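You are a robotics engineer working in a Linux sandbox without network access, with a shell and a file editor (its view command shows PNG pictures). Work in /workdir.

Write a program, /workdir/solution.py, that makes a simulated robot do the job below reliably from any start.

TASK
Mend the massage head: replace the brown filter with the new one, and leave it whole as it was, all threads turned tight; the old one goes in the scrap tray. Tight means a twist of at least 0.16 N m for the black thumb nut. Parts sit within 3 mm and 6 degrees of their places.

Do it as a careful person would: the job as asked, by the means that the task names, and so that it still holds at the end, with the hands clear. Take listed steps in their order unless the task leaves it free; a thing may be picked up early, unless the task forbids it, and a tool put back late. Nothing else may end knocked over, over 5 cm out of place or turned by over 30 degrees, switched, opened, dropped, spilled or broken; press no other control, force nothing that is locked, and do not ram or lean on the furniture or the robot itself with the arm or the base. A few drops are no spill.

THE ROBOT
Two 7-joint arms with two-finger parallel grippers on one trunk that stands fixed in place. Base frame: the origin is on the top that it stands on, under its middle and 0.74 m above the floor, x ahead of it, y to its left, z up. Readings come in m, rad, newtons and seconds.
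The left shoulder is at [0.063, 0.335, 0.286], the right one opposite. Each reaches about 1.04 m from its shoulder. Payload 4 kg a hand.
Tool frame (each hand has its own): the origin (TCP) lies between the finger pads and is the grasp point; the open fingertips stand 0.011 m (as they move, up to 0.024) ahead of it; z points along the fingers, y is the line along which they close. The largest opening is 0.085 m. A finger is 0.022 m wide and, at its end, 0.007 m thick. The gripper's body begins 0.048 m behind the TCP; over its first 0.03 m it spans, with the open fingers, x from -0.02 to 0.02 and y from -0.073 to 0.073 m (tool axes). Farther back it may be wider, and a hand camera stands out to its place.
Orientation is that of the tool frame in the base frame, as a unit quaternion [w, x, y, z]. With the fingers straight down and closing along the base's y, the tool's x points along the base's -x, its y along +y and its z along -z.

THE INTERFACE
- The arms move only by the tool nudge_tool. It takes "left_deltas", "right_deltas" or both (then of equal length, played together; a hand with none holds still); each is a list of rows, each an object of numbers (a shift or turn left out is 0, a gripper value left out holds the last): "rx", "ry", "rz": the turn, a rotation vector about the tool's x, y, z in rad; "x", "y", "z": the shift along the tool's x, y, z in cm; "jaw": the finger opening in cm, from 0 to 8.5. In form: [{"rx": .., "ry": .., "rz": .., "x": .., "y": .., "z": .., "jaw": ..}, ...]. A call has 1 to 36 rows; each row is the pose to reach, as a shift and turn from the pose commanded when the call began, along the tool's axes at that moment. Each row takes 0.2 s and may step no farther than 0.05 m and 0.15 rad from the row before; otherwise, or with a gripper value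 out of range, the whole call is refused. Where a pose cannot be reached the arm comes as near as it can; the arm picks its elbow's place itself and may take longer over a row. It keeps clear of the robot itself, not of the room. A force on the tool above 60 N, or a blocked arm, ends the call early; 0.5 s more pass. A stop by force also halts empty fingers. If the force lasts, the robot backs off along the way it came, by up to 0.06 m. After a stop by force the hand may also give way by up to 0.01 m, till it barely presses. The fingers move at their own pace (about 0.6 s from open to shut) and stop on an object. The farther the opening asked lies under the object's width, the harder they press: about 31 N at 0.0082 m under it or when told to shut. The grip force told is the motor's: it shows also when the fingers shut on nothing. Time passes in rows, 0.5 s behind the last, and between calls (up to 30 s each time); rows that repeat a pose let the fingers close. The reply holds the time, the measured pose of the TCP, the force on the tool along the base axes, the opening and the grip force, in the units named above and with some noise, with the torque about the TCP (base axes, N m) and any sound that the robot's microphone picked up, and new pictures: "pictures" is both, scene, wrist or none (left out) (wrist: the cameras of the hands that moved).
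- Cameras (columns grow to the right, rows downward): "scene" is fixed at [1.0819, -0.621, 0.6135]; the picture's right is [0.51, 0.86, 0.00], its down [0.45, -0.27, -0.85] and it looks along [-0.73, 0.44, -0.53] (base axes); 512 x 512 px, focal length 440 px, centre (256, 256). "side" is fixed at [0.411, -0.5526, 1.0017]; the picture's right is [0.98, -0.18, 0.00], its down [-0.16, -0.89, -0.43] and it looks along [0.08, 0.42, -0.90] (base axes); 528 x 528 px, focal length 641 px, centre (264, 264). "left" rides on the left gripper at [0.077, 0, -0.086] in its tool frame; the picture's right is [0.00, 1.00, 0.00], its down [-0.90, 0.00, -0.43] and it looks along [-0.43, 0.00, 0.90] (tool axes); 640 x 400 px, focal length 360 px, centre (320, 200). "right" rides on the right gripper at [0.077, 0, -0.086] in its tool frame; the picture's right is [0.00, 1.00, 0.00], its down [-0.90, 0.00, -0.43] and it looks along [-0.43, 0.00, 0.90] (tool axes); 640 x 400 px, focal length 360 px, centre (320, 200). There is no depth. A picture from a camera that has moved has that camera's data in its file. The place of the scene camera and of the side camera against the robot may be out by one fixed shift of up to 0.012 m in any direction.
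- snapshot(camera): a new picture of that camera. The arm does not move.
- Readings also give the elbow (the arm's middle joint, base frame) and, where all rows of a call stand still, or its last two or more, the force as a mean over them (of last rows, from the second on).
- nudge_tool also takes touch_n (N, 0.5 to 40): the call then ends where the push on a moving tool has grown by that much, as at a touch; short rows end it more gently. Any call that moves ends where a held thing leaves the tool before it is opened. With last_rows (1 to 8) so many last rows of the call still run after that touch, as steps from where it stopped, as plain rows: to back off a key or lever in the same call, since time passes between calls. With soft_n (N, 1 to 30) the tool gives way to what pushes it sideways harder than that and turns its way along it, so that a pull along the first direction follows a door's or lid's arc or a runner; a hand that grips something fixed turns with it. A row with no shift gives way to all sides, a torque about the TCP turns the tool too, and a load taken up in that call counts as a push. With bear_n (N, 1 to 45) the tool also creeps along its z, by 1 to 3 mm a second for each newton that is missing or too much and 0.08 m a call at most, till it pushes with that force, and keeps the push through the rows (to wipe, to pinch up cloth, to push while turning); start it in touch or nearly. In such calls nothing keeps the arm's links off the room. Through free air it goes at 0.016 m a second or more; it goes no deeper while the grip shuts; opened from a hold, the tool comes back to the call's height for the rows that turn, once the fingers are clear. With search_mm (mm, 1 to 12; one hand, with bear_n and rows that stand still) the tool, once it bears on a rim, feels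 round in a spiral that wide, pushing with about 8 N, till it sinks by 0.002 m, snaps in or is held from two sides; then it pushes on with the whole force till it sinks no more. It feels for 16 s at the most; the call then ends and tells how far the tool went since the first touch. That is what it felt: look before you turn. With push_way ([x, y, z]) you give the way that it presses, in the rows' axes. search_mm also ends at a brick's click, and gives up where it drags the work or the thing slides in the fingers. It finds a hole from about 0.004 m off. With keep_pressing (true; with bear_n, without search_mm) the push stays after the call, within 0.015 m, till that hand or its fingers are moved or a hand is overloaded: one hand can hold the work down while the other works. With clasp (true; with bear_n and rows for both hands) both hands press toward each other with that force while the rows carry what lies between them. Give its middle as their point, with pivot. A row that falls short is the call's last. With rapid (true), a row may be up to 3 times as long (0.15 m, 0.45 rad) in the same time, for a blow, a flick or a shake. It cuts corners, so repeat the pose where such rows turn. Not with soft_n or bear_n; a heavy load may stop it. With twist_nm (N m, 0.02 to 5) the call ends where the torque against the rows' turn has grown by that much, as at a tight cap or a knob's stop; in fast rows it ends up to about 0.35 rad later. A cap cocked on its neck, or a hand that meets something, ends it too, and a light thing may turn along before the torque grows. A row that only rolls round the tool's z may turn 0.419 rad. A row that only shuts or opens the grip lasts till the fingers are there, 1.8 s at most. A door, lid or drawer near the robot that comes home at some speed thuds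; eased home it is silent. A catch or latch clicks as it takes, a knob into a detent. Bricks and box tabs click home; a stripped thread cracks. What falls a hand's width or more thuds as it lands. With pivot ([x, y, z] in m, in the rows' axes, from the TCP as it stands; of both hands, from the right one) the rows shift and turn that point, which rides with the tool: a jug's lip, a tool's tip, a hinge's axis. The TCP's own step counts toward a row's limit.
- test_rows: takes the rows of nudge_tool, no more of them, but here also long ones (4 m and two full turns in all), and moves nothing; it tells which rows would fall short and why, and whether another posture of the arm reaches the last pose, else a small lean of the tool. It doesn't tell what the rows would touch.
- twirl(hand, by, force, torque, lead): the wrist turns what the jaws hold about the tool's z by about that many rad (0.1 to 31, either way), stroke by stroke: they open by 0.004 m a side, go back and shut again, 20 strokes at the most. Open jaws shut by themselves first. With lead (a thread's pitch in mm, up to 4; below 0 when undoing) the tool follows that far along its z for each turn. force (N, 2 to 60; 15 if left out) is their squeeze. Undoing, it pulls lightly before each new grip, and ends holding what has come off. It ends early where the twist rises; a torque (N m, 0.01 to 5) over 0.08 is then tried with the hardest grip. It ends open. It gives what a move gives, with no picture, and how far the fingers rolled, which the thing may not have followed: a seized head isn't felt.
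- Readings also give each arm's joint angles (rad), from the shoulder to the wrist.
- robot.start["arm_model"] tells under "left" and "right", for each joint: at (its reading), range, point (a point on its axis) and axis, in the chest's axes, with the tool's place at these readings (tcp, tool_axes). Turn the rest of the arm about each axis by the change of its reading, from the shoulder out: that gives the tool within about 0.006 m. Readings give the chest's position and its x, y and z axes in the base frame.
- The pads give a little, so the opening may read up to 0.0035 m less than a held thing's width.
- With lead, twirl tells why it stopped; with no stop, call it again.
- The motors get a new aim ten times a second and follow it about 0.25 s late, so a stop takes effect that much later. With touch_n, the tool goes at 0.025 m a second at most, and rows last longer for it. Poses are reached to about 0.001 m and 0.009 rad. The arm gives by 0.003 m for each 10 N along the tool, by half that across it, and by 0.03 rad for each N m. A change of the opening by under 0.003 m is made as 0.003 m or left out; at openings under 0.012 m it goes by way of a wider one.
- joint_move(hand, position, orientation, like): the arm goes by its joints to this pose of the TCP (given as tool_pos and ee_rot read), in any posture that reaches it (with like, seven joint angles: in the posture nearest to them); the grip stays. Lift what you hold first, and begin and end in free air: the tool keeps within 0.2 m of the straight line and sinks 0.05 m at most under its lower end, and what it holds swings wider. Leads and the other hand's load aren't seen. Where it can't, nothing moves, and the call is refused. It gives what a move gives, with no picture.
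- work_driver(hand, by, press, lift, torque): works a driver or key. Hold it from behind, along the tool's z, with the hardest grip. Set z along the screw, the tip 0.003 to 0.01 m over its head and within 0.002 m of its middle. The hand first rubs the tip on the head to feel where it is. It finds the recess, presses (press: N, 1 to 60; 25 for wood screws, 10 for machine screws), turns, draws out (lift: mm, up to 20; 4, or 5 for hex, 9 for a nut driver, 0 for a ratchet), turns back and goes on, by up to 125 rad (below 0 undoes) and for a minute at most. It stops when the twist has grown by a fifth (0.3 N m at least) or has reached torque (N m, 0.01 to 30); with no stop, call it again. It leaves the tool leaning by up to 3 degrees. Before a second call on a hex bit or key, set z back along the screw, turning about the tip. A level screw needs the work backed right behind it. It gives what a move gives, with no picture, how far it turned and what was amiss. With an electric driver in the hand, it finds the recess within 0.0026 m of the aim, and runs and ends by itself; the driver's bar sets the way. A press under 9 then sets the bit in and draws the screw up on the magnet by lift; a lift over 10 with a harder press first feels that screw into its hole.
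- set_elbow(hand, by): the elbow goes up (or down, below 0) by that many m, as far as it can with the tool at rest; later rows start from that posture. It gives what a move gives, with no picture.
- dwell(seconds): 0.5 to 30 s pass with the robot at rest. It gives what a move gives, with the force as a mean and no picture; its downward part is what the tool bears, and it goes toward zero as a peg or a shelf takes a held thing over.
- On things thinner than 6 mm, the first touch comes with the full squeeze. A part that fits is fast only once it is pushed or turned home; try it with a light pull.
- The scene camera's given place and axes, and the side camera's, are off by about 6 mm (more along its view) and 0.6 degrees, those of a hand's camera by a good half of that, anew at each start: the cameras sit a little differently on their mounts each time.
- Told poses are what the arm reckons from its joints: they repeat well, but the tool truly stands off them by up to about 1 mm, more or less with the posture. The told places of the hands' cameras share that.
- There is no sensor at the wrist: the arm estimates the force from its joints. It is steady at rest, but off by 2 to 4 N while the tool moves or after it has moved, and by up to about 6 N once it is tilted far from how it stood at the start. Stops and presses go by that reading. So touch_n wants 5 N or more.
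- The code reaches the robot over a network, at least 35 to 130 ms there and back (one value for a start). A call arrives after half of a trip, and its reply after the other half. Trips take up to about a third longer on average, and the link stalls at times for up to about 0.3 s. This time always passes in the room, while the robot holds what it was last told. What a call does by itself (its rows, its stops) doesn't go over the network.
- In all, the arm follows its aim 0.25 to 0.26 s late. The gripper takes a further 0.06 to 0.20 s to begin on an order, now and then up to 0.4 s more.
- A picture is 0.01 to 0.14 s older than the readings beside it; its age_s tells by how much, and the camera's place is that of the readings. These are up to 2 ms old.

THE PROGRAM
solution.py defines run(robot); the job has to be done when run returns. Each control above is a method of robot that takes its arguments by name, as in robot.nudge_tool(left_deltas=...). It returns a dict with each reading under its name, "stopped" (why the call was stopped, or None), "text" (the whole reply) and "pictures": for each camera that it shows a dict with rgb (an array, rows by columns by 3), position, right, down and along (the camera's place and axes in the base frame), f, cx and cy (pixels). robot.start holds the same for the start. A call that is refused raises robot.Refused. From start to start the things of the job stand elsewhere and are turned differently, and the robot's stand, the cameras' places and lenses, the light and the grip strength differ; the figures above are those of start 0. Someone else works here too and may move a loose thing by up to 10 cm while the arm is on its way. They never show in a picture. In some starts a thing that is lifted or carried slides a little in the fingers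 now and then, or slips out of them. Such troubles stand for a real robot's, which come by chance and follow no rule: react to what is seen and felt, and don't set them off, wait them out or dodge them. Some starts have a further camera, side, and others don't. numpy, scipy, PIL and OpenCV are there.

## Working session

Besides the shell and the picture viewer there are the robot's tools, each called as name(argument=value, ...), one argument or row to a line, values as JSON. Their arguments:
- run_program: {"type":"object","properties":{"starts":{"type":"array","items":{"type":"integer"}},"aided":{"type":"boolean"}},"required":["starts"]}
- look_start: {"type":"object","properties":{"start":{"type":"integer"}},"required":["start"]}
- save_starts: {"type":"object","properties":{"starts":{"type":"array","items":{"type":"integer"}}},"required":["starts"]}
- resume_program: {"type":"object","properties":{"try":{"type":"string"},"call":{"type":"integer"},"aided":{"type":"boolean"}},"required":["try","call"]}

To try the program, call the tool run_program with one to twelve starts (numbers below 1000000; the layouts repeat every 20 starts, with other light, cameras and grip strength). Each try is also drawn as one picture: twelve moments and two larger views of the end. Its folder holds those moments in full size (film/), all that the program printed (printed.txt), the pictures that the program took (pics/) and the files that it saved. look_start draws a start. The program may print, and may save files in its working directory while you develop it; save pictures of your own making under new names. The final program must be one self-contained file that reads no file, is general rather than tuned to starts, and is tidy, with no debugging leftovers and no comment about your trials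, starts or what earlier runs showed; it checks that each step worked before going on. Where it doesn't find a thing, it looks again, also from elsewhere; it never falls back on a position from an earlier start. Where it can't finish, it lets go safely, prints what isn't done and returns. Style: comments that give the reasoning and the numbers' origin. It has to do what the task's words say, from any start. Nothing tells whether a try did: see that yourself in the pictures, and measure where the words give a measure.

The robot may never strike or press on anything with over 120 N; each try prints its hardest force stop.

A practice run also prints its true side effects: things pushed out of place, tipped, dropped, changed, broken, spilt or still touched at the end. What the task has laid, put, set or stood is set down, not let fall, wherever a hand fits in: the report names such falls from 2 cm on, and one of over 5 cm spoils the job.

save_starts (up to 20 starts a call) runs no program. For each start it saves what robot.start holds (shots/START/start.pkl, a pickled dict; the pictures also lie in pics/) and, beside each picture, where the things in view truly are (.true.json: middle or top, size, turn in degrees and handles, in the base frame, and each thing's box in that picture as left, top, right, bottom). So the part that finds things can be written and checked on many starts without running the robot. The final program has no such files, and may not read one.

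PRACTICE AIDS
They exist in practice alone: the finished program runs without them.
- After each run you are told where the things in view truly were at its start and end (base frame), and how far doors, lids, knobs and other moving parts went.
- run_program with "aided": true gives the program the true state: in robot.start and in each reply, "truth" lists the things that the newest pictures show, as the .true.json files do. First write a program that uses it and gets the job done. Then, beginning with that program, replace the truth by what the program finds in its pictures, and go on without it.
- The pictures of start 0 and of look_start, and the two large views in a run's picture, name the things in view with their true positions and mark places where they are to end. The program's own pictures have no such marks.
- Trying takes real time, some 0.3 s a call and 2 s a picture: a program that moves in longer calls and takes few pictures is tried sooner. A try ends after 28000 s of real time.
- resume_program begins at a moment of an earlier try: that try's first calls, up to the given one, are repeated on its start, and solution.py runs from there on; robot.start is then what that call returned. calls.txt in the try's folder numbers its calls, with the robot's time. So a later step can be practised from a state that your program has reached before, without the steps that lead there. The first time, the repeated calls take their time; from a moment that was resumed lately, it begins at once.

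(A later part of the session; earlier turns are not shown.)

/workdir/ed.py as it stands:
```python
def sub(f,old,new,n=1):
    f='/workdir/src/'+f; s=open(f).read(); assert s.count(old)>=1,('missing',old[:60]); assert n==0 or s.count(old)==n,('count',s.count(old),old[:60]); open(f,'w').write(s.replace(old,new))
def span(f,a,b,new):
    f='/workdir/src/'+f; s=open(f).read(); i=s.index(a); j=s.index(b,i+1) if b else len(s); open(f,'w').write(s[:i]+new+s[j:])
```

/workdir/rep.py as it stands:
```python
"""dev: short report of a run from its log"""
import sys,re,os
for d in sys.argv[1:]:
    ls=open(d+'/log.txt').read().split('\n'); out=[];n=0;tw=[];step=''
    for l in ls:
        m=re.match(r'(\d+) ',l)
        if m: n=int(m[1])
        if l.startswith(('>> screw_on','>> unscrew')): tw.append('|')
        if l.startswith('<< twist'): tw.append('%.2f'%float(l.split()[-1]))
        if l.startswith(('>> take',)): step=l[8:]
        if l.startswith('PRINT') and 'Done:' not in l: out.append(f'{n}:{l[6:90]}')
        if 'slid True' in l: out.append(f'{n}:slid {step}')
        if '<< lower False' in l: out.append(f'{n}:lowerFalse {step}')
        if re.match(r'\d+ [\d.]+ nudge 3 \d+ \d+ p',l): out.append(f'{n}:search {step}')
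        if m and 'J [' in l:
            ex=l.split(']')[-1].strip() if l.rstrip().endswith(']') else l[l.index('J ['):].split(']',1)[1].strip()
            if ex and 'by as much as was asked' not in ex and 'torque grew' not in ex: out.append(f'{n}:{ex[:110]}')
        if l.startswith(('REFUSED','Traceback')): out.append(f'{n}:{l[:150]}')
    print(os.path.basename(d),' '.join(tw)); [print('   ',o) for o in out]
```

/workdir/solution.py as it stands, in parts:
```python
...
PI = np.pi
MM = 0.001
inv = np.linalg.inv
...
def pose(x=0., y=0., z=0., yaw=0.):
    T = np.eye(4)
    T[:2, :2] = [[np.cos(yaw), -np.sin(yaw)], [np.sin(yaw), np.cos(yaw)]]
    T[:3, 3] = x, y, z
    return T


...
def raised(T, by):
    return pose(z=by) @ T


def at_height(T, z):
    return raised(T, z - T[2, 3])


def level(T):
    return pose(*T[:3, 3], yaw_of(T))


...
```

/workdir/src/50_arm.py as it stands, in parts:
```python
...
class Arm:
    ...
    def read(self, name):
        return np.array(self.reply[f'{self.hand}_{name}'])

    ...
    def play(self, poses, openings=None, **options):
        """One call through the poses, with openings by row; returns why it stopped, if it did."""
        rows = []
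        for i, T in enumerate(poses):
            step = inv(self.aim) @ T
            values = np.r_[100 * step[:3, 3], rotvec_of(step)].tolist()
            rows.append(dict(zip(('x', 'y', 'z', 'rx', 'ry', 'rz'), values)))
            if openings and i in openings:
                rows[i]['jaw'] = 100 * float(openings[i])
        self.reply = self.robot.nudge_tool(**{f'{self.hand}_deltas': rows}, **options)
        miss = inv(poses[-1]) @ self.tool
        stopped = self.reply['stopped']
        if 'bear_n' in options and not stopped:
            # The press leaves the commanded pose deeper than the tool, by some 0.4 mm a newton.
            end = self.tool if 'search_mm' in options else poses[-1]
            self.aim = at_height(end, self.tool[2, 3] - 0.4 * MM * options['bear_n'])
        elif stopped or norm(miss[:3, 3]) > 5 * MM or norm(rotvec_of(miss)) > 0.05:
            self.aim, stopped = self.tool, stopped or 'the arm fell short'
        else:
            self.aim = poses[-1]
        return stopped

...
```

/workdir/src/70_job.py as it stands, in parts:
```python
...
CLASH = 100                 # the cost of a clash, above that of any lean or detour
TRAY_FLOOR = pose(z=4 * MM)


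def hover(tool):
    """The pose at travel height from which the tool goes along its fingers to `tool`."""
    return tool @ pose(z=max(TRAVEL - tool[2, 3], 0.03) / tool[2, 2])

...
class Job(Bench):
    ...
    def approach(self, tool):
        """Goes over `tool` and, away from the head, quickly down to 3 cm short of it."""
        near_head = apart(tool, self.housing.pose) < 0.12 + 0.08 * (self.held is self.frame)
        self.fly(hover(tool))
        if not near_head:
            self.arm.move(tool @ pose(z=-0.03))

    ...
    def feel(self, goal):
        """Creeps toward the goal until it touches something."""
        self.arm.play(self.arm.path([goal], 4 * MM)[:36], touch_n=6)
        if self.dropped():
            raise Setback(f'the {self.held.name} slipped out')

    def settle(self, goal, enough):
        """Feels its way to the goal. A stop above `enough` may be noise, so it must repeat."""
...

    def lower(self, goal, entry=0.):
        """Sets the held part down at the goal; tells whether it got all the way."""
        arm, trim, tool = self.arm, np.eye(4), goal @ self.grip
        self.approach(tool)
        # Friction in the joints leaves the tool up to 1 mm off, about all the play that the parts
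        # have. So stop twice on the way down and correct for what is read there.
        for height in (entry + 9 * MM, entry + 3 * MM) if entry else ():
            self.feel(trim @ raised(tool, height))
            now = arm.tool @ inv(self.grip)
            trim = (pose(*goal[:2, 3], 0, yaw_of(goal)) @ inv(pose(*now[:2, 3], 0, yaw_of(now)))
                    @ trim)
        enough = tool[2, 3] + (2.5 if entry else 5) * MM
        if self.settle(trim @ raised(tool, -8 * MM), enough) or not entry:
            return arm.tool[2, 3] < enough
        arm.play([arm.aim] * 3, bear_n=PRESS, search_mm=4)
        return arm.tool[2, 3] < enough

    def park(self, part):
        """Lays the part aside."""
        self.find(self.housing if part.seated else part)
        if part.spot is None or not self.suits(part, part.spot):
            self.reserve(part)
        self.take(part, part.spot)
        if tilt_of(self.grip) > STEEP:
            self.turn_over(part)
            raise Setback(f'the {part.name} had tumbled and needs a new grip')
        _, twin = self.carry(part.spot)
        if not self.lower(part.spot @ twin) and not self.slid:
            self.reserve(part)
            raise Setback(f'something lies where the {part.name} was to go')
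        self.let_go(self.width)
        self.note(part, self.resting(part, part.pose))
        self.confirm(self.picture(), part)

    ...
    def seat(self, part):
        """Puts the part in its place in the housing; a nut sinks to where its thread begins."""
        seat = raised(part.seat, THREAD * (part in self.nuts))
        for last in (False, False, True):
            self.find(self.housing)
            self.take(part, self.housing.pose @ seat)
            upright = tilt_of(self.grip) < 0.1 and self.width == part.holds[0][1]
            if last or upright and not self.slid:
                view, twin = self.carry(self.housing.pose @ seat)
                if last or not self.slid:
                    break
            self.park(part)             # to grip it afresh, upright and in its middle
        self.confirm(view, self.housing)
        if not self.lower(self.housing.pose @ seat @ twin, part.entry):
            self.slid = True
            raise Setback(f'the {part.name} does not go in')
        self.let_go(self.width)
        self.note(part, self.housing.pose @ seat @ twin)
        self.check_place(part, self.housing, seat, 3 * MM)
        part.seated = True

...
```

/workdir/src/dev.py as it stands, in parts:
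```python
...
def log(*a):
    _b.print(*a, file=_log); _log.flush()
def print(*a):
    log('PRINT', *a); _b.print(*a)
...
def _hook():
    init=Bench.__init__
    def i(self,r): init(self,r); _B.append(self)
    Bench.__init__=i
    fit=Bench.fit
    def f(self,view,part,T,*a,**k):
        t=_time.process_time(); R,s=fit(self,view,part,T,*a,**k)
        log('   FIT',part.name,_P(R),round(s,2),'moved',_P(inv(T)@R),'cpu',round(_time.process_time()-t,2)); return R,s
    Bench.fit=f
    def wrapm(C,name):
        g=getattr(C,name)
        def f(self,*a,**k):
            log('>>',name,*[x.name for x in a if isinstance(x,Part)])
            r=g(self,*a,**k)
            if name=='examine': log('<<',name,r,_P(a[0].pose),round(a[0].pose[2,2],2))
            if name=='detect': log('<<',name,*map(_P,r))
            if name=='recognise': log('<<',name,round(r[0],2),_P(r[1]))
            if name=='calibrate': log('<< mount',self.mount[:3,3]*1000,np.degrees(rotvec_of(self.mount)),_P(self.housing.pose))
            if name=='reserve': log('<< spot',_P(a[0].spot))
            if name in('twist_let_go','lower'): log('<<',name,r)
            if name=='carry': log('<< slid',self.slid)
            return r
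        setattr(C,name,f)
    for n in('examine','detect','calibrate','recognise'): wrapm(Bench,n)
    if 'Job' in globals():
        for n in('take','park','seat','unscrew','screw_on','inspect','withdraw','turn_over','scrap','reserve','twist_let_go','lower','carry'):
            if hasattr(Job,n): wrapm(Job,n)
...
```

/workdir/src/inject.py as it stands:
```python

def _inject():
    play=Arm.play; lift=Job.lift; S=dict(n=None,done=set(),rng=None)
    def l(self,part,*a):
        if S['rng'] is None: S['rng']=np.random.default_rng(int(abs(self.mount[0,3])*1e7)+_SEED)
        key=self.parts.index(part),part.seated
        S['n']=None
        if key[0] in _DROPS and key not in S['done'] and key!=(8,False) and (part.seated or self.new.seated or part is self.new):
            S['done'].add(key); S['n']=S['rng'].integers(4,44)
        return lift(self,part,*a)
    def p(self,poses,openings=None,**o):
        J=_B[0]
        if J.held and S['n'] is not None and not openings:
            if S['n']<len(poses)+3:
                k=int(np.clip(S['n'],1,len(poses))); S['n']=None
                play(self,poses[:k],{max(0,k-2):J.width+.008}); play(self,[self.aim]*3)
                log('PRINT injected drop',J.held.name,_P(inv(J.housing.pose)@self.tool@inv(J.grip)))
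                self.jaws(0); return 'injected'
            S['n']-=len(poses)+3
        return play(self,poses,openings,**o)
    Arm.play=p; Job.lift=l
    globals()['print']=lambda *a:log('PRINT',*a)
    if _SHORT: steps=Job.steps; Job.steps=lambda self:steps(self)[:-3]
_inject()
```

```bash
cd /workdir && cp -r src src_023 && cat > tmp/e.py <<'E'
from ed import *
span('70_job.py','    def lower(self, goal, entry=0.):','    def park(self','''    def lower(self, goal):
        """Sets the held part down at the goal; tells whether it got all the way."""
        tool = goal @ self.grip
        self.approach(tool)
        return self.settle(raised(tool, -8 * MM), tool[2, 3] + 5 * MM)

    def insert(self, goal):
        """Like `lower`, for a seat that leaves the part only about 1 mm of play.

        A part that lands on the rim is lifted and tried a little aside, since rubbing it about
        would drag the loose housing along.
        """
        self.approach(goal @ self.grip)
        for x, y in PROBES:
            tool = goal @ self.grip @ pose(x, y)
            self.feel(raised(tool, self.held.entry + 3 * MM))
            # Friction in the joints leaves the tool up to 1 mm off: correct for what is read.
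            wanted, now = (at_height(level(T @ inv(self.grip)), 0) for T in (tool, self.arm.tool))
            if self.settle(wanted @ inv(now) @ raised(tool, -8 * MM), tool[2, 3] + 2.5 * MM):
                return True
        return False

''')
sub('70_job.py','if not self.lower(self.housing.pose @ seat @ twin, part.entry):','if not self.insert(self.housing.pose @ seat @ twin):')
sub('70_job.py','TRAY_FLOOR = pose(z=4 * MM)\n','''TRAY_FLOOR = pose(z=4 * MM)
# Offsets at which a seat is tried, closer together than its play. They go farther along the pads,
# where nothing centres the part.
PROBES = MM * np.array([(0, 0), (1.2, 0), (-1.2, 0), (0.6, 1), (-0.6, -1), (-0.6, 1), (0.6, -1),
                        (2.4, 0), (-2.4, 0)])
''')
sub('50_arm.py','''            end = self.tool if 'search_mm' in options else poses[-1]
            self.aim = at_height(end, self.tool[2, 3] - 0.4 * MM * options['bear_n'])''','''            self.aim = at_height(poses[-1], self.tool[2, 3] - 0.4 * MM * options['bear_n'])''')
sub('dev.py',"in('twist_let_go','lower')","in('twist_let_go','lower','insert')")
sub('dev.py',"'twist_let_go','lower','carry')","'twist_let_go','lower','insert','carry')")
sub('inject.py','''    globals()['print']''','''    ins=Job.insert
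    def i(self,goal):
        a=S['rng'].uniform(0,2*PI); e=_OFF*MM*np.array([np.cos(a),np.sin(a)])*(self.held not in S['done']); S['done'].add(self.held)
        n=self.robot.n; r=ins(self,goal@pose(*e)); log('PRINT offset',self.held.name,(e/MM).round(1),'calls',self.robot.n-n,r); return r
    Job.insert=i
    globals()['print']''')
E
./py tmp/e.py && (cat src/[1-7]0_*.py src/dev.py; echo "_DROPS={3,4};_SEED=0;_SHORT=False;_OFF=1.6"; cat src/inject.py) > solution.py && python3 -m py_compile solution.py && echo ok; cat py
```

```text
ok
#!/bin/sh
PYTHONPATH=$PYTHONPATH:/workdir OMP_NUM_THREADS=1 OPENBLAS_NUM_THREADS=1 exec python3 "$@"
```

```bash
cd /workdir && (cat src/[1-7]0_*.py src/dev.py; echo "_DROPS=set();_SEED=0;_SHORT=False;_OFF=1.6"; cat src/inject.py) > solution.py && python3 -m py_compile solution.py && echo ok
```

```text
ok
```

run_program(
  starts=[77,82,83,85,88,91,93,99],
  aided=true,
)

```text
start 77: the simulator could not run this start; take another

start 82: the program ran to its end; ended at 1008 s after 471 calls; force stops 0; side effects: none; picture: runs/024_start82/film.png
truly, at the start (base frame, m): massage head middle [0.4, -0.221, 0.043], turned 9.0 degrees; new filter middle [0.145, -0.168, 0.018], turned 12.0 degrees; green roller middle [0.378, -0.238, 0.055], turned 9.0 degrees; green roller middle [0.425, -0.23, 0.055], turned 9.0 degrees; grey sealing frame middle [0.402, -0.234, 0.069], turned 9.0 degrees; black thumb nut middle [0.333, -0.245, 0.075], turned 9.0 degrees; black thumb nut middle [0.471, -0.223, 0.075], turned 9.0 degrees; brown filter middle [0.402, -0.234, 0.027], turned 9.0 degrees; scrap tray top [0.606, -0.17, 0.012], turned -2.0 degrees; scrap tray middle [0.606, -0.17, 0.019], turned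 -2.0 degrees; service board middle [0.414, -0.207, 0.004], turned -2.0 degrees; service leaflet middle [0.526, 0.27, 0.133], turned 2.0 degrees
truly, at the end (base frame, m): massage head middle [0.4, -0.221, 0.043], turned 9.0 degrees; new filter middle [0.403, -0.233, 0.027], turned -171.0 degrees; green roller middle [0.379, -0.238, 0.054], turned 9.0 degrees; green roller middle [0.426, -0.23, 0.054], turned 9.0 degrees; grey sealing frame middle [0.403, -0.234, 0.069], turned 9.0 degrees; black thumb nut middle [0.333, -0.245, 0.075], turned 112.0 degrees; black thumb nut middle [0.471, -0.223, 0.075], turned 135.0 degrees; brown filter middle [0.607, -0.168, 0.023], turned -3.0 degrees; scrap tray top [0.606, -0.17, 0.012], turned -2.0 degrees; service board middle [0.414, -0.207, 0.004], turned -2.0 degrees; scrap tray middle [0.606, -0.17, 0.019], turned -2.0 degrees; service leaflet middle [0.526, 0.27, 0.133], turned 2.0 degrees

start 83: the program ran to its end; ended at 913 s after 378 calls; force stops 0; side effects: none; picture: runs/024_start83/film.png
truly, at the start (base frame, m): massage head middle [0.563, -0.241, 0.043], turned -13.0 degrees; new filter middle [0.319, -0.213, 0.019], turned 79.0 degrees; green roller middle [0.537, -0.249, 0.055], turned -13.0 degrees; green roller middle [0.584, -0.259, 0.055], turned -13.0 degrees; grey sealing frame middle [0.56, -0.254, 0.069], turned -13.0 degrees; black thumb nut middle [0.492, -0.238, 0.075], turned -13.0 degrees; black thumb nut middle [0.628, -0.27, 0.075], turned -13.0 degrees; brown filter middle [0.56, -0.254, 0.027], turned -13.0 degrees; scrap tray top [0.726, -0.184, 0.012], turned -4.0 degrees; service board middle [0.533, -0.217, 0.004], turned -4.0 degrees; service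 leaflet middle [0.5, 0.253, 0.133], turned 1.0 degrees
truly, at the end (base frame, m): massage head middle [0.563, -0.242, 0.043], turned -12.0 degrees; new filter middle [0.561, -0.255, 0.027], turned 168.0 degrees; green roller middle [0.537, -0.249, 0.054], turned -12.0 degrees; green roller middle [0.585, -0.26, 0.054], turned -12.0 degrees; grey sealing frame middle [0.56, -0.255, 0.069], turned -12.0 degrees; black thumb nut middle [0.492, -0.24, 0.075], turned 147.0 degrees; black thumb nut middle [0.629, -0.269, 0.075], turned 94.0 degrees; brown filter middle [0.726, -0.185, 0.023], turned 177.0 degrees; scrap tray top [0.727, -0.184, 0.012], turned -4.0 degrees; service board middle [0.534, -0.217, 0.004], turned -4.0 degrees; scrap tray middle [0.727, -0.184, 0.019], turned -4.0 degrees; service leaflet middle [0.5, 0.253, 0.133], turned 1.0 degrees

start 85: the program ran to its end; ended at 929 s after 384 calls; force stops 0; side effects: none; picture: runs/024_start85/film.png
truly, at the start (base frame, m): massage head middle [0.271, -0.094, 0.043], turned 85.0 degrees; new filter middle [0.306, -0.278, 0.019], turned 16.0 degrees; green roller middle [0.282, -0.119, 0.055], turned 85.0 degrees; green roller middle [0.285, -0.071, 0.055], turned 85.0 degrees; grey sealing frame middle [0.284, -0.095, 0.069], turned 85.0 degrees; black thumb nut middle [0.278, -0.165, 0.075], turned 85.0 degrees; black thumb nut middle [0.289, -0.026, 0.075], turned 85.0 degrees; brown filter middle [0.284, -0.095, 0.027], turned 85.0 degrees; scrap tray top [0.212, 0.084, 0.012], turned 93.0 degrees; service board middle [0.268, -0.103, 0.004], turned 93.0 degrees; scrap tray middle [0.212, 0.084, 0.019], turned 93.0 degrees
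truly, at the end (base frame, m): massage head middle [0.27, -0.096, 0.043], turned 85.0 degrees; new filter middle [0.283, -0.097, 0.027], turned 85.0 degrees; green roller middle [0.28, -0.121, 0.054], turned 85.0 degrees; green roller middle [0.286, -0.073, 0.054], turned 85.0 degrees; grey sealing frame middle [0.284, -0.097, 0.069], turned 85.0 degrees; black thumb nut middle [0.277, -0.167, 0.075], turned -168.0 degrees; black thumb nut middle [0.29, -0.028, 0.075], turned -107.0 degrees; brown filter middle [0.209, 0.083, 0.023], turned 94.0 degrees; scrap tray top [0.208, 0.083, 0.012], turned 94.0 degrees; service board middle [0.268, -0.104, 0.004], turned 93.0 degrees; scrap tray middle [0.208, 0.083, 0.019], turned 94.0 degrees

start 88: the program ran to its end; ended at 865 s after 357 calls; force stops 0; side effects: none; picture: runs/024_start88/film.png
truly, at the start (base frame, m): massage head middle [0.268, -0.091, 0.043], turned 92.0 degrees; new filter middle [0.293, -0.287, 0.019], turned 22.0 degrees; green roller middle [0.282, -0.115, 0.055], turned 92.0 degrees; green roller middle [0.28, -0.067, 0.055], turned 92.0 degrees; grey sealing frame middle [0.281, -0.091, 0.069], turned 92.0 degrees; black thumb nut middle [0.284, -0.161, 0.075], turned 92.0 degrees; black thumb nut middle [0.279, -0.021, 0.075], turned 92.0 degrees; brown filter middle [0.281, -0.091, 0.027], turned 92.0 degrees; scrap tray top [0.225, 0.091, 0.012], turned 87.0 degrees; service board middle [0.261, -0.101, 0.004], turned 87.0 degrees; scrap tray middle [0.225, 0.091, 0.019], turned 87.0 degrees
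truly, at the end (base frame, m): massage head middle [0.269, -0.092, 0.043], turned 92.0 degrees; new filter middle [0.284, -0.092, 0.027], turned 92.0 degrees; green roller middle [0.284, -0.116, 0.054], turned 93.0 degrees; green roller middle [0.281, -0.068, 0.054], turned 92.0 degrees; grey sealing frame middle [0.283, -0.091, 0.069], turned 92.0 degrees; black thumb nut middle [0.285, -0.162, 0.075], turned -160.0 degrees; black thumb nut middle [0.28, -0.022, 0.075], turned -130.0 degrees; brown filter middle [0.227, 0.09, 0.023], turned 88.0 degrees; scrap tray top [0.223, 0.091, 0.012], turned 88.0 degrees; service board middle [0.261, -0.101, 0.004], turned 87.0 degrees; scrap tray middle [0.223, 0.091, 0.019], turned 88.0 degrees

start 91: the program ran to its end; ended at 904 s after 390 calls; force stops 1, the hardest at 60 N; side effects: none; picture: runs/024_start91/film.png
truly, at the start (base frame, m): massage head middle [0.381, -0.237, 0.043], turned 2.0 degrees; new filter middle [0.163, -0.195, 0.019], turned 86.0 degrees; green roller middle [0.357, -0.251, 0.055], turned 2.0 degrees; green roller middle [0.405, -0.249, 0.055], turned 2.0 degrees; grey sealing frame middle [0.381, -0.25, 0.069], turned 2.0 degrees; black thumb nut middle [0.311, -0.253, 0.075], turned 2.0 degrees; black thumb nut middle [0.451, -0.247, 0.075], turned 2.0 degrees; brown filter middle [0.381, -0.25, 0.027], turned 2.0 degrees; scrap tray top [0.607, -0.16, 0.012], turned 2.0 degrees; service board middle [0.419, -0.213, 0.004], turned 2.0 degrees; scrap tray middle [0.607, -0.16, 0.019], turned 2.0 degrees; service leaflet middle [0.504, 0.264, 0.133], turned -5.0 degrees
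truly, at the end (base frame, m): massage head middle [0.384, -0.241, 0.043], turned 0.0 degrees; new filter middle [0.385, -0.254, 0.027], turned 0.0 degrees; green roller middle [0.361, -0.253, 0.054], turned -1.0 degrees; green roller middle [0.408, -0.253, 0.054], turned -1.0 degrees; grey sealing frame middle [0.385, -0.253, 0.069], turned -1.0 degrees; black thumb nut middle [0.314, -0.253, 0.075], turned -153.0 degrees; black thumb nut middle [0.454, -0.254, 0.075], turned 162.0 degrees; brown filter middle [0.607, -0.152, 0.023], turned 2.0 degrees; scrap tray top [0.608, -0.16, 0.012], turned 2.0 degrees; service board middle [0.42, -0.213, 0.004], turned 2.0 degrees; scrap tray middle [0.608, -0.16, 0.019], turned 2.0 degrees; service leaflet middle [0.504, 0.264, 0.133], turned -5.0 degrees; card terminal middle [0.67, 0.61, 0.16], turned 90.0 degrees

start 93: the program ran to its end; ended at 844 s after 359 calls; force stops 0; side effects: none; picture: runs/024_start93/film.png
truly, at the start (base frame, m): massage head middle [0.386, 0.141, 0.043], turned 38.0 degrees; new filter middle [0.281, -0.006, 0.019], turned -70.0 degrees; green roller middle [0.375, 0.116, 0.055], turned 38.0 degrees; green roller middle [0.413, 0.146, 0.055], turned 38.0 degrees; grey sealing frame middle [0.394, 0.131, 0.069], turned 38.0 degrees; black thumb nut middle [0.339, 0.087, 0.075], turned 38.0 degrees; black thumb nut middle [0.449, 0.174, 0.075], turned 38.0 degrees; brown filter middle [0.394, 0.131, 0.027], turned 38.0 degrees; scrap tray top [0.525, 0.291, 0.012], turned 37.0 degrees; service board middle [0.4, 0.141, 0.004], turned 37.0 degrees; scrap tray middle [0.525, 0.291, 0.019], turned 37.0 degrees; purple towel middle [0.341, 0.786, 0.02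], its own corners [[0.283, 0.736, 0.003], [0.382, 0.718, 0.007], [0.477, 0.813, 0.008], [0.232, 0.783, 0.009]], 29% lying open
truly, at the end (base frame, m): massage head middle [0.385, 0.141, 0.043], turned 38.0 degrees; new filter middle [0.393, 0.131, 0.027], turned -142.0 degrees; green roller middle [0.375, 0.116, 0.054], turned 38.0 degrees; green roller middle [0.411, 0.146, 0.054], turned 38.0 degrees; grey sealing frame middle [0.393, 0.132, 0.069], turned 38.0 degrees; black thumb nut middle [0.338, 0.087, 0.075], turned 108.0 degrees; black thumb nut middle [0.448, 0.174, 0.075], turned 163.0 degrees; brown filter middle [0.525, 0.293, 0.023], turned 36.0 degrees; scrap tray top [0.524, 0.294, 0.012], turned 35.0 degrees; service board middle [0.4, 0.141, 0.004], turned 37.0 degrees; scrap tray middle [0.524, 0.294, 0.019], turned 35.0 degrees

start 99: the program ran to its end; ended at 945 s after 425 calls; force stops 0; side effects: none; picture: runs/024_start99/film.png
truly, at the start (base frame, m): massage head middle [0.469, -0.226, 0.043], turned -2.0 degrees; new filter middle [0.31, -0.217, 0.019], turned -93.0 degrees; green roller middle [0.444, -0.238, 0.055], turned -2.0 degrees; green roller middle [0.492, -0.24, 0.055], turned -2.0 degrees; grey sealing frame middle [0.468, -0.239, 0.069], turned -2.0 degrees; black thumb nut middle [0.398, -0.237, 0.075], turned -2.0 degrees; black thumb nut middle [0.538, -0.242, 0.075], turned -2.0 degrees; brown filter middle [0.468, -0.239, 0.027], turned -2.0 degrees; scrap tray top [0.711, -0.199, 0.012], turned -6.0 degrees; service board middle [0.517, -0.222, 0.004], turned -6.0 degrees; service leaflet middle [0.444, 0.271, 0.133], turned 3.0 degrees
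truly, at the end (base frame, m): massage head middle [0.47, -0.227, 0.043], turned -2.0 degrees; new filter middle [0.47, -0.239, 0.027], turned -2.0 degrees; green roller middle [0.447, -0.237, 0.054], turned -2.0 degrees; green roller middle [0.494, -0.24, 0.054], turned -2.0 degrees; grey sealing frame middle [0.47, -0.24, 0.069], turned -2.0 degrees; black thumb nut middle [0.4, -0.237, 0.075], turned 130.0 degrees; black thumb nut middle [0.54, -0.242, 0.075], turned 165.0 degrees; brown filter middle [0.712, -0.196, 0.023], turned -7.0 degrees; scrap tray top [0.712, -0.199, 0.012], turned -6.0 degrees; service board middle [0.518, -0.222, 0.004], turned -6.0 degrees; service leaflet middle [0.444, 0.271, 0.133], turned 3.0 degrees; scrap tray middle [0.712, -0.199, 0.019], turned -6.0 degrees
```

```bash
cd /workdir && ./py rep.py runs/024* | grep -v "calls [34] True" | cut -c1-170
```

```text
024_start82 | -0.03 | 0.01 | -0.06 0.12 0.03 -0.01 0.38 0.37 | 0.02 0.09 0.47 0.42
    210:offset new filter [ 1.1 -1.1] calls 26 True
    257:slid frame
    259:slid frame
    304:offset frame [ 0.4 -1.6] calls 28 False
    304:Setback: the frame does not go in.
    307:slid frame
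    350:offset thumb nut [1.3 0.9] calls 9 True
    419:offset thumb nut [0.7 1.4] calls 9 True
024_start83 | -0.04 | 0.00 | 0.01 0.26 0.32 | 0.03 0.02 0.19 0.14 0.15 0.01 0.36 0.39
    163:Setback: the fingers missed the new filter.
    253:offset thumb nut [ 1.4 -0.8] calls 6 True
    309:offset thumb nut [-1.3  1. ] calls 10 True
024_start85 | -0.02 | -0.05 | 0.01 0.27 0.15 0.08 0.14 0.24 0.34 | 0.02 0.23 0.31
    175:offset new filter [-0.7 -1.4] calls 9 True
    251:offset frame [ 0.2 -1.6] calls 12 True
    337:offset thumb nut [0.9 1.3] calls 6 True
024_start88 | -0.02 | -0.03 | 0.07 0.03 0.21 0.29 0.28 | -0.01 0.29 0.26
    173:offset new filter [-1.5  0.5] calls 7 True
    246:offset thumb nut [-1.2 -1.1] calls 9 True
    310:offset thumb nut [-1.6  0.4] calls 9 True
024_start91 | -0.02 | -0.01 | 0.01 0.30 0.18 0.49 0.50 | 0.03 0.41 0.45
    24:stopped in row 4 (right hand): the force on the tool passed its limit at 60 N (the readings are from after the
    143:slid brown filter
    166:slid new filter
    189:offset new filter [ 1.5 -0.7] calls 6 True
    220:slid roller
    222:slid roller
    265:offset frame [1.1 1.2] calls 9 True
    343:offset thumb nut [-1.4 -0.8] calls 6 True
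024_start93 | 0.06 | 0.00 | -0.02 -0.01 0.02 0.42 0.47 | 0.04 0.02 0.45 0.47
    247:offset thumb nut [ 1.2 -1.1] calls 10 True
024_start99 | -0.08 | -0.01 | 0.08 0.33 0.29 | 0.04 0.18 0.07 0.33 0.28
    194:offset new filter [1.6 0.3] calls 28 False
    194:Setback: the new filter does not go in.
    197:slid new filter
    273:offset frame [-1.6 -0.3] calls 9 True
    304:offset thumb nut [-1.3 -0.9] calls 18 True
    369:offset thumb nut [-1.6 -0.3] calls 18 True
```

```bash
cd /workdir && ./ll runs/024_start91 10 34 260; grep "^24 \|^23 \|^22 " runs/024_start91/log.txt | cut -c1-400
```

```text
11 28.8 17 p [0.3794 -0.2494 0.1441] F [-0.9 1.3 1.8] Mz 0.06 w 0.0853 0.1 j7 -1.52
 FIT massage head [377.5 -248.9 7.5 2.5 0.] 0.8 moved [-3.1 6.4 -0.5 0.1 0.]
13 33.1 14 p [0.3866 -0.3056 0.1441] F [-0.1 3.0 0.2] Mz 0.04 w 0.0853 0.1 j7 0.08
 FIT massage head [380.4 -253.3 7.1 2.6 0.] 0.77 moved [-0.4 1.8 -0.9 0.1 0.]
15 35.5 5 p [0.3633 -0.2073 0.1441] F [0.0 -0.8 1.2] Mz 0.22 w 0.0853 0.0 j7 -0.26
 FIT massage head [380.4 -253.6 7.8 2.6 0.] 0.83 moved [-0.3 1.6 -0.2 0.1 0.]
17 39.6 14 p [0.3821 -0.2605 0.1441] F [-0.9 2.7 0.8] Mz 0.05 w 0.0853 0.1 j7 1.29
 FIT massage head [384.9 -251.2 7.7 2.5 0.] 0.83 moved [4.3 3.7 -0.3 0 0.]
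<< mount [-2.5401 -1.1821 -1.0991] [0.0873 -0.2206 -0.1445] [381.3 -250 8 2.6 0.]
 FIT board [422.3 -216.3 0 2.6 0.] 0.51 moved [1.5 -8.3 0 2.6 0.]
 FIT board [416.8 -216.5 0 2.5 0.] 0.66 moved [-5.5 0 0 -0.1 0.]
 FIT board [422.6 -215.7 0 2.5 0.] 0.58 moved [5.9 0.5 0 -0 0.]
>> detect scrap tray
 FIT scrap tray [199.5 -425.6 -0.5 0.2 0.] 0.2 moved [-24.7 -2.3 -0.5 -4.8 0.]
 FIT scrap tray [533.6 -416.6 0.3 35.8 0.] 0.02 moved [11.1 9.7 0.3 -4.2 0.]
 FIT scrap tray [605.7 -159.6 6.1 2.7 0.] 0.72 moved [-0.7 -0.9 -1.9 2.7 0.]
 FIT scrap tray [444.1 -254.8 13.8 92.6 0.] 0.5 moved [-1.1 -7.8 5.8 2.6 0.]
 FIT scrap tray [693.6 -429.9 5 -0.1 0.] 0.32 moved [-10.2 -6.3 5 -0.1 0.]
 FIT scrap tray [0.4 3.4 -4.6 -2.6 0.] 0.13 moved [-19.6 16.3 -4.6 -7.6 0.]
 FIT scrap tray [286.1 -444.4 0.6 90.2 0.] 0.26 moved [-13.2 12.7 0.6 0.2 0.]
 FIT scrap tray [63.4 -323.7 2.5 25.2 0.] 0.16 moved [-8.3 0.3 2.5 5.2 0.]
<< detect [605.7 -159.6 8 2.7 0.]
>> detect new filter
 FIT new filter [162.7 -196.7 8 86.3 0.] 0.84 moved [-1.1 3.5 -0 6.3 0.]
<< detect [162.7 -196.7 8 86.3 0.]
>> reserve frame
<< spot [563.6 -266.1 8 2.5 0.]
>> reserve roller
<< spot [267.4 -174.8 22 2.5 0.]
>> reserve roller
<< spot [486.7 -153.3 22 2.5 0.]
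>> reserve thumb nut
<< spot [319.2 -168.5 8 2.5 0.]
>> reserve thumb nut
<< spot [435.1 -163.5 8 2.5 0.]
>> unscrew thumb nut
19 55.3 32 p [0.3107 -0.253 0.135] F [0.7 1.6 0.6] Mz 0.02 w 0.0375 0.1 j7 -2.49
 FIT massage head [381.4 -249.9 8 2.6 0.] 0.85 moved [0.1 0.1 0 0 0.]
 FIT thumb nut [311.5 -253.2 65 2.6 0.] 0.83 moved [0 -0.1 0 0 0.]
21 57.4 3 p [0.3108 -0.2529 0.135] F [0.6 1.6 0.6] Mz 0.01 w 0.0375 0.0 j7 -2.49
22 60.1 11 6 p [0.3113 -0.2529 0.0941] F [-0.9 1.3 2.8] Mz 0.17 w 0.0375 0.1 j7 -2.4
23 61.3 1 p [0.3111 -0.2529 0.0942] F [-1.0 0.7 3.2] Mz 0.19 w 0.0265 31.8 j7 -2.42
24 62.6 9 9 p [0.3108 -0.2525 0.0922] F [1.0 0.9 0.1] Mz 0.04 w 0.026 31.6 j7 -2.34 stopped in row 4 (right hand): the force on the tool passed its limit at 60 N (the readings are from after the stop); the commanded pose is now the me
>> twist_let_go
25 63.6 1 p [0.3108 -0.2522 0.0944] F [-0.7 0.4 0.1] Mz 0.06 w 0.0375 0.0 j7 -2.36
26 64.3 1 p [0.3109 -0.2531 0.1009] F [-0.9 0.7 -0.7] Mz -0.01 w 0.0375 0.0 j7 -2.37
<< twist_let_go -0.019999999999999997
27 66.5 4 p [0.311 -0.2533 0.0948] F [-2.5 0.8 1.4] Mz 0.09 w 0.0265 21.9 j7 -2.41
28 71.5 22 p [0.3126 -0.2529 0.0961] F [0.2 1.8 4.0] Mz 0.01 w 0.026 19.7 j7 1.6
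29 77.7 24 p [0.3115 -0.2525 0.096] F [-2.4 3.0 1.4] Mz 0.04 w 0.0267 25.0 j7 -2.42
30 82.8 22 p [0.3126 -0.2537 0.0968] F [-0.1 -1.3 2.8] Mz -0.09 w 0.0267 24.3 j7 1.59
31 90.1 24 p [0.3115 -0.2532 0.0961] F [-1.1 1.4 1.2] Mz 0.07 w 0.0267 19.0 j7 -2.41
32 95.2 22 p [0.3123 -0.2531 0.0971] F [-1.4 0.6 1.1] Mz 0.04 w 0.0265 18.2 j7 1.61
33 101.7 24 p [0.311 -0.2528 0.0975] F [-1.7 1.8 1.6] Mz 0.12 w 0.026 18.0 j7 -2.42
34 106.7 22 p [0.3114 -0.2526 0.0985] F [-1.6 2.6 3.9] Mz 0.05 w 0.0255 18.2 j7 1.62
22 60.1 nudge 11 6 p [0.3113, -0.2529, 0.0941] F [-0.9, 1.3, 2.8] Mz 0.17 w 0.0375 0.1 J [0.5, 0.31, 0.26, 2.39, -0.18, 0.46, -2.4]
23 61.3 nudge 1 p [0.3111, -0.2529, 0.0942] F [-1.0, 0.7, 3.2] Mz 0.19 w 0.0265 31.8 J [0.51, 0.3, 0.26, 2.4, -0.17, 0.45, -2.42]
24 62.6 nudge 9 9 p [0.3108, -0.2525, 0.0922] F [1.0, 0.9, 0.1] Mz 0.04 w 0.026 31.6 J [0.48, 0.31, 0.24, 2.4, -0.17, 0.45, -2.34] stopped in row 4 (right hand): the force on the tool passed its limit at 60 N (the readings are from after the stop); the commanded pose is now the me
```

```bash
cd /workdir && grep -l "passed its limit" runs/*/log.txt; grep -h "passed its limit" runs/*/log.txt | cut -c1-250 | head; sed -n 22,27p runs/024_start91/calls.txt | cut -c1-300; awk '/^22 /,/^28 /' runs/024_start91/log.txt | grep "   T "; ls runs/024_start91 | grep -v pkl
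```

```text
runs/011_start0/log.txt
runs/011_start7/log.txt
runs/024_start91/log.txt
236 457.3 nudge 13 p [0.3537, -0.1178, 0.1131] F [-0.3, -4.1, 2.4] Mz 0.05 w 0.0419 0.0 J [1.32, 0.58, 0.97, 2.06, -0.61, 0.86, -0.67] stopped in row 13 (right hand): the force on the tool passed its limit at 65 N (the readings are from after the sto
238 458.3 nudge 2 p [0.357, -0.1166, 0.1105] F [-0.4, -3.5, 5.1] Mz 0.13 w 0.0527 2.3 J [1.3, 0.58, 0.95, 2.06, -0.62, 0.84, -0.65] stopped in row 2 (right hand): the force on the tool passed its limit at 73 N (the readings are from after the stop); 
242 463.6 nudge 11 p [0.3551, -0.1167, 0.0841] F [0.7, 0.0, 0.5] Mz 0.14 w 0.0049 5.9 J [1.22, 0.6, 0.85, 2.12, -0.71, 0.73, -0.56] stopped in row 11 (right hand): the force on the tool passed its limit at 73 N (the readings are from after the stop);
147 358.7 nudge 1 p [0.2895, -0.1624, 0.1072] F [-0.9, 0.6, 1.6] Mz 0.21 w 0.0256 0.1 J [0.8, 0.85, -0.65, 1.42, -2.57, -1.07, -1.49] stopped in row 1 (left hand): the force on the tool passed its limit at 75 N (the readings are from after the stop);
189 414.8 nudge 1 p [0.2234, -0.1779, 0.1038] F [-0.8, 2.5, 4.3] Mz -0.03 w 0.0397 1.1 J [0.75, 1.0, -1.06, 1.45, -2.23, -1.23, -0.77] stopped in row 1 (left hand): the force on the tool passed its limit at 60 N (the readings are from after the stop)
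238 467.1 nudge 2 p [0.1718, -0.1981, 0.1108] F [-1.1, 0.0, 15.3] Mz -0.09 w 0.0499 0.1 J [0.81, 1.23, -1.44, 1.4, -1.92, -1.55, 1.76] stopped in row 2 (left hand): the force on the tool passed its limit at 74 N (the readings are from after the stop)
242 471.9 nudge 10 p [0.1698, -0.2, 0.1143] F [1.5, 1.7, 3.4] Mz -0.04 w 0.0 1.2 J [0.81, 1.22, -1.45, 1.41, -1.92, -1.54, 1.75] stopped in row 7 (left hand): the force on the tool passed its limit at 68 N (the readings are from after the stop); the 
24 62.6 nudge 9 9 p [0.3108, -0.2525, 0.0922] F [1.0, 0.9, 0.1] Mz 0.04 w 0.026 31.6 J [0.48, 0.31, 0.24, 2.4, -0.17, 0.45, -2.34] stopped in row 4 (right hand): the force on the tool passed its limit at 60 N (the readings are from after the stop); t
22 60.1 s nudge_tool
23 61.3 s nudge_tool
24 62.6 s nudge_tool
25 63.6 s nudge_tool
26 64.3 s nudge_tool
27 66.5 s nudge_tool
      T green roller (0.358, -0.251, 0.054) 2.0 9
      T green roller (0.406, -0.249, 0.054) 2.0 9
      T massage head (0.38, -0.24, 0.044) 0.0 1
      T green roller (0.357, -0.252, 0.056) 0.0 28
      T green roller (0.405, -0.252, 0.056) 0.0 28
      T grey sealing frame (0.381, -0.253, 0.07) 0.0 1
      T black thumb nut (0.311, -0.253, 0.078) 91.0 1
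      T black thumb nut (0.451, -0.252, 0.075) 0.0 1
      T brown filter (0.381, -0.253, 0.028) 0.0 1
      T massage head (0.38, -0.24, 0.043) 0.0 0
      T green roller (0.356, -0.252, 0.054) 0.0 27
      T green roller (0.404, -0.252, 0.054) 0.0 27
      T grey sealing frame (0.38, -0.253, 0.069) 0.0 0
      T black thumb nut (0.31, -0.253, 0.075) 91.0 0
      T black thumb nut (0.45, -0.253, 0.075) 0.0 0
      T brown filter (0.38, -0.254, 0.027) 0.0 0
      T massage head (0.38, -0.241, 0.043) 1.0 0
      T green roller (0.357, -0.254, 0.054) 1.0 27
      T green roller (0.405, -0.253, 0.054) 1.0 27
      T grey sealing frame (0.38, -0.254, 0.069) 1.0 0
      T black thumb nut (0.31, -0.255, 0.075) 91.0 0
      T black thumb nut (0.45, -0.253, 0.075) 1.0 0
      T brown filter (0.381, -0.255, 0.027) 1.0 0
calls.txt
film
film.png
log.txt
pics
printed.txt
solution.py
```

```bash
cd /workdir && cat > solution.py <<'E'
import numpy as np
def run(robot):
    print(robot.start['text'][:700])
    rows=[dict(rz=-0.6*k/8) for k in range(9)]
    r=robot.nudge_tool(right_deltas=rows,bear_n=9)
    print('\n'.join(l for l in r['text'].split('\n') if not l.startswith(('left','chest'))))
    for t in r['truth']:
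        if 'centre' in t: print(t['name'],t['centre'],t.get('yaw'),t.get('tilt'))
E
```

```text
(no output)
```

resume_program(
  try="024_start91",
  call=23,
  aided=true,
)

```text
start 91: the program ran to its end; ended at 63 s after 1 calls; force stops 1, the hardest at 60 N; side effects: mh nut0 is still touched; picture: runs/025_start91/film.png
truly, at the start (base frame, m): massage head middle [0.381, -0.237, 0.043], turned 2.0 degrees; new filter middle [0.163, -0.195, 0.019], turned 86.0 degrees; green roller middle [0.357, -0.251, 0.055], turned 2.0 degrees; green roller middle [0.405, -0.249, 0.055], turned 2.0 degrees; grey sealing frame middle [0.381, -0.25, 0.069], turned 2.0 degrees; black thumb nut middle [0.311, -0.253, 0.075], turned 2.0 degrees; black thumb nut middle [0.451, -0.247, 0.075], turned 2.0 degrees; brown filter middle [0.381, -0.25, 0.027], turned 2.0 degrees; scrap tray top [0.607, -0.16, 0.012], turned 2.0 degrees; service board middle [0.419, -0.213, 0.004], turned 2.0 degrees; scrap tray middle [0.607, -0.16, 0.019], turned 2.0 degrees; service leaflet middle [0.504, 0.264, 0.133], turned -5.0 degrees
truly, at the end (base frame, m): massage head middle [0.38, -0.24, 0.044], turned 0.0 degrees; new filter middle [0.163, -0.195, 0.019], turned 86.0 degrees; green roller middle [0.357, -0.252, 0.056], turned 0.0 degrees; green roller middle [0.405, -0.252, 0.056], turned 0.0 degrees; grey sealing frame middle [0.381, -0.253, 0.07], turned 0.0 degrees; black thumb nut middle [0.311, -0.253, 0.078], turned 91.0 degrees; black thumb nut middle [0.451, -0.252, 0.075], turned 0.0 degrees; brown filter middle [0.381, -0.253, 0.028], turned 0.0 degrees; scrap tray top [0.607, -0.16, 0.012], turned 2.0 degrees; service board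 middle [0.419, -0.213, 0.004], turned 2.0 degrees; scrap tray middle [0.607, -0.16, 0.019], turned 2.0 degrees; service leaflet middle [0.504, 0.264, 0.133], turned -5.0 degrees; card terminal middle [0.67, 0.61, 0.16], turned 90.0 degrees
clock: 61.3
left_tool_pos: [0.4521, 0.4092, 0.42]
left_ee_rot: [-0.001, -0.477, 0.879, 0.002]
left_force: [1.6, -1.4, -0.1]
left_mean force: [1.54, -1.35, -0.13]
left_moment: [0.04, 0.09, -0.04]
left_grip_width: 0.0853
left_grasp_force: 0.2
left_joint angles: [-0.192, 0.209, 0.014, 1.258, 0.0, 1.676, 2.351]
left_elbow: [0.145, 0.3518, 0.6968]
right_tool_pos: [0.3111, -0.2526, 0.0942]
right_ee_rot: [0.001, -0.399, 0.917, -0.002]
right_force: [-1.0, 0.7, 3.2]
right_mean force: [-0.71, 0.83, 2.36]
right_moment: [0.01, 0.09, 0.19]
right_grip_width: 0.0265
right_grasp_force: 31.4
right_joint angles: [0.513, 0.305, 0.264, 2.396, -0.175, 0.454, -2.423]
right_elbow: [0.1749, -0.272, 0.687]
right joi
clock: 62.6
right_tool_pos: [0.3109, -0.2524, 0.0923]
right_ee_rot: [-0.001, -0.436, 0.9, 0.002]
right_force: [1.0, 0.9, 0.1]
right_moment: [0.01, 0.27, 0.04]
right_grip_width: 0.026
right_grasp_force: 31.1
right_joint angles: [0.483, 0.312, 0.236, 2.396, -0.173, 0.449, -2.342]
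right_elbow: [0.178, -0.2739, 0.6861]
right joints allow a turn about the tool's z of: [2.269, -6.283]
stops so far: 1, the hardest at 60 N
stopped in row 4 (right hand): the force on the tool passed its limit at 60 N (the readings are from after the stop); the commanded pose is now the measured one
massage head [0.38, -0.24, 0.044] 0.0 1
new filter [0.163, -0.195, 0.019] 86.0 0
green roller [0.357, -0.252, 0.056] 0.0 28
green roller [0.405, -0.252, 0.056] 0.0 28
grey sealing frame [0.381, -0.253, 0.07] 0.0 1
black thumb nut [0.311, -0.253, 0.078] 91.0 1
black thumb nut [0.451, -0.252, 0.075] 0.0 1
brown filter [0.381, -0.253, 0.028] 0.0 1
service board [0.419, -0.213, 0.004] 2.0 0
scrap tray [0.607, -0.16, 0.019] 2.0 0
service leaflet [0.504, 0.264, 0.133] -5.0 0
card terminal [0.67, 0.61, 0.16] 90.0 0
```

```bash
cd /workdir && cat > solution.py <<'E'
import numpy as np
def run(robot):
    def show(r):
        n=[t for t in r['truth'] if 'nut' in t['name'] and 'centre' in t][0];h=[t for t in r['truth'] if 'massage' in t['name'] and 'centre' in t][0]
        print(r['right_tool_pos'],r['right_force'],r['right_moment'],r['right_grip_width'],r['right_joint angles'][6],n['centre'],n['yaw'],h['yaw'],(r['stopped'] or '')[:60])
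    show(robot.nudge_tool(right_deltas=[{}]*2,bear_n=9))
    for k in range(9):
        show(robot.nudge_tool(right_deltas=[dict(rz=-0.06)],bear_n=9))
E
```

```text
(no output)
```

resume_program(
  try="024_start91",
  call=23,
  aided=true,
)

```text
start 91: the program ran to its end; ended at 69 s after 10 calls; force stops 0; side effects: mh nut0 is still touched; picture: runs/026_start91/film.png
truly, at the start (base frame, m): massage head middle [0.381, -0.237, 0.043], turned 2.0 degrees; new filter middle [0.163, -0.195, 0.019], turned 86.0 degrees; green roller middle [0.357, -0.251, 0.055], turned 2.0 degrees; green roller middle [0.405, -0.249, 0.055], turned 2.0 degrees; grey sealing frame middle [0.381, -0.25, 0.069], turned 2.0 degrees; black thumb nut middle [0.311, -0.253, 0.075], turned 2.0 degrees; black thumb nut middle [0.451, -0.247, 0.075], turned 2.0 degrees; brown filter middle [0.381, -0.25, 0.027], turned 2.0 degrees; scrap tray top [0.607, -0.16, 0.012], turned 2.0 degrees; service board middle [0.419, -0.213, 0.004], turned 2.0 degrees; scrap tray middle [0.607, -0.16, 0.019], turned 2.0 degrees; service leaflet middle [0.504, 0.264, 0.133], turned -5.0 degrees
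truly, at the end (base frame, m): massage head middle [0.381, -0.237, 0.043], turned 2.0 degrees; new filter middle [0.163, -0.195, 0.019], turned 86.0 degrees; green roller middle [0.358, -0.251, 0.054], turned 2.0 degrees; green roller middle [0.406, -0.249, 0.054], turned 2.0 degrees; grey sealing frame middle [0.382, -0.25, 0.069], turned 2.0 degrees; black thumb nut middle [0.312, -0.253, 0.075], turned 34.0 degrees; black thumb nut middle [0.451, -0.247, 0.075], turned 2.0 degrees; brown filter middle [0.382, -0.25, 0.027], turned 2.0 degrees; scrap tray top [0.607, -0.159, 0.012], turned 2.0 degrees; service board middle [0.419, -0.212, 0.004], turned 2.0 degrees; scrap tray middle [0.607, -0.159, 0.019], turned 2.0 degrees; service leaflet middle [0.504, 0.264, 0.133], turned -5.0 degrees; card terminal one button middle [0.683, 0.588, 0.164], slid to -0.0 (shut 0.0, open 0.002); card terminal middle [0.67, 0.61, 0.16], turned 90.0 degrees; card terminal two button middle [0.683, 0.61, 0.164], slid to -0.0 (shut 0.0, open 0.002); card terminal four button middle [0.706, 0.588, 0.164], slid to -0.0 (shut 0.0, open 0.002)
truly, parts that move: card terminal one button slides from 0 (shut) to 2 (open) mm: -0 at the start, -0 to -0 on the way, -0 at the end; card terminal two button slides from 0 (shut) to 2 (open) mm: -0 at the start, -0 to -0 on the way, -0 at the end; card terminal four button slides from 0 (shut) to 2 (open) mm: -0 at the start, -0 to -0 on the way, -0 at the end
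[0.3111, -0.2526, 0.0941] [-2.2, 0.5, 9.1] [-0.03, 0.04, 0.17] 0.0265 -2.421 [0.311, -0.253, 0.075] 2.0 2.0 
[0.3111, -0.2526, 0.0941] [-1.4, 0.5, 10.2] [0.04, 0.12, -0.08] 0.0265 -2.375 [0.311, -0.253, 0.075] 6.0 2.0 
[0.3112, -0.2526, 0.0941] [-1.7, 0.3, 9.5] [-0.02, 0.16, -0.02] 0.0265 -2.327 [0.311, -0.253, 0.075] 9.0 2.0 
[0.3112, -0.2527, 0.0941] [-1.1, 1.0, 6.5] [-0.18, 0.08, 0.04] 0.0265 -2.276 [0.311, -0.253, 0.075] 13.0 2.0 
[0.3112, -0.2527, 0.0941] [-1.7, 0.0, 9.8] [-0.06, 0.23, 0.01] 0.0265 -2.229 [0.311, -0.253, 0.075] 16.0 2.0 
[0.3112, -0.2527, 0.0942] [-2.3, 0.3, 9.0] [-0.07, 0.03, 0.0] 0.0265 -2.176 [0.312, -0.253, 0.075] 20.0 2.0 
[0.3113, -0.2527, 0.0942] [-2.0, -0.5, 9.0] [0.03, 0.05, 0.05] 0.0265 -2.129 [0.312, -0.253, 0.075] 23.0 2.0 
[0.3113, -0.2527, 0.0942] [-2.0, -0.1, 9.3] [-0.03, 0.13, 0.05] 0.0265 -2.077 [0.312, -0.253, 0.075] 27.0 2.0 
[0.3114, -0.2526, 0.0941] [-2.2, 0.2, 8.8] [-0.14, 0.1, 0.04] 0.0265 -2.032 [0.312, -0.253, 0.075] 30.0 2.0 
[0.3114, -0.2526, 0.0942] [-2.3, 0.0, 9.0] [-0.04, 0.04, -0.03] 0.0265 -1.984 [0.312, -0.253, 0.075] 34.0 2.0
```

```bash
cd /workdir && cat > solution.py <<'E'
import numpy as np
def run(robot):
    def show(r):
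        n=[t for t in r['truth'] if 'nut' in t['name'] and 'centre' in t][0];h=[t for t in r['truth'] if 'massage' in t['name'] and 'centre' in t][0]
        print(r['right_tool_pos'],r['right_force'],r['right_moment'],r['right_grip_width'],r['right_joint angles'][6],n['centre'],n['yaw'],h['yaw'],(r['stopped'] or '')[:90])
    show(robot.nudge_tool(right_deltas=[dict(rz=-0.6*k/8.1) for k in range(9)],bear_n=9))
    rng=np.random.default_rng(0)
    for k in range(12):
        r=robot.nudge_tool(right_deltas=[dict(rz=0.6*k/8) for k in range(9)],bear_n=9)
        if r['stopped']: show(r)
        show(robot.nudge_tool(right_deltas=[dict(rz=-0.6*k/8) for k in range(9)],bear_n=9))
E
```

```text
(no output)
```

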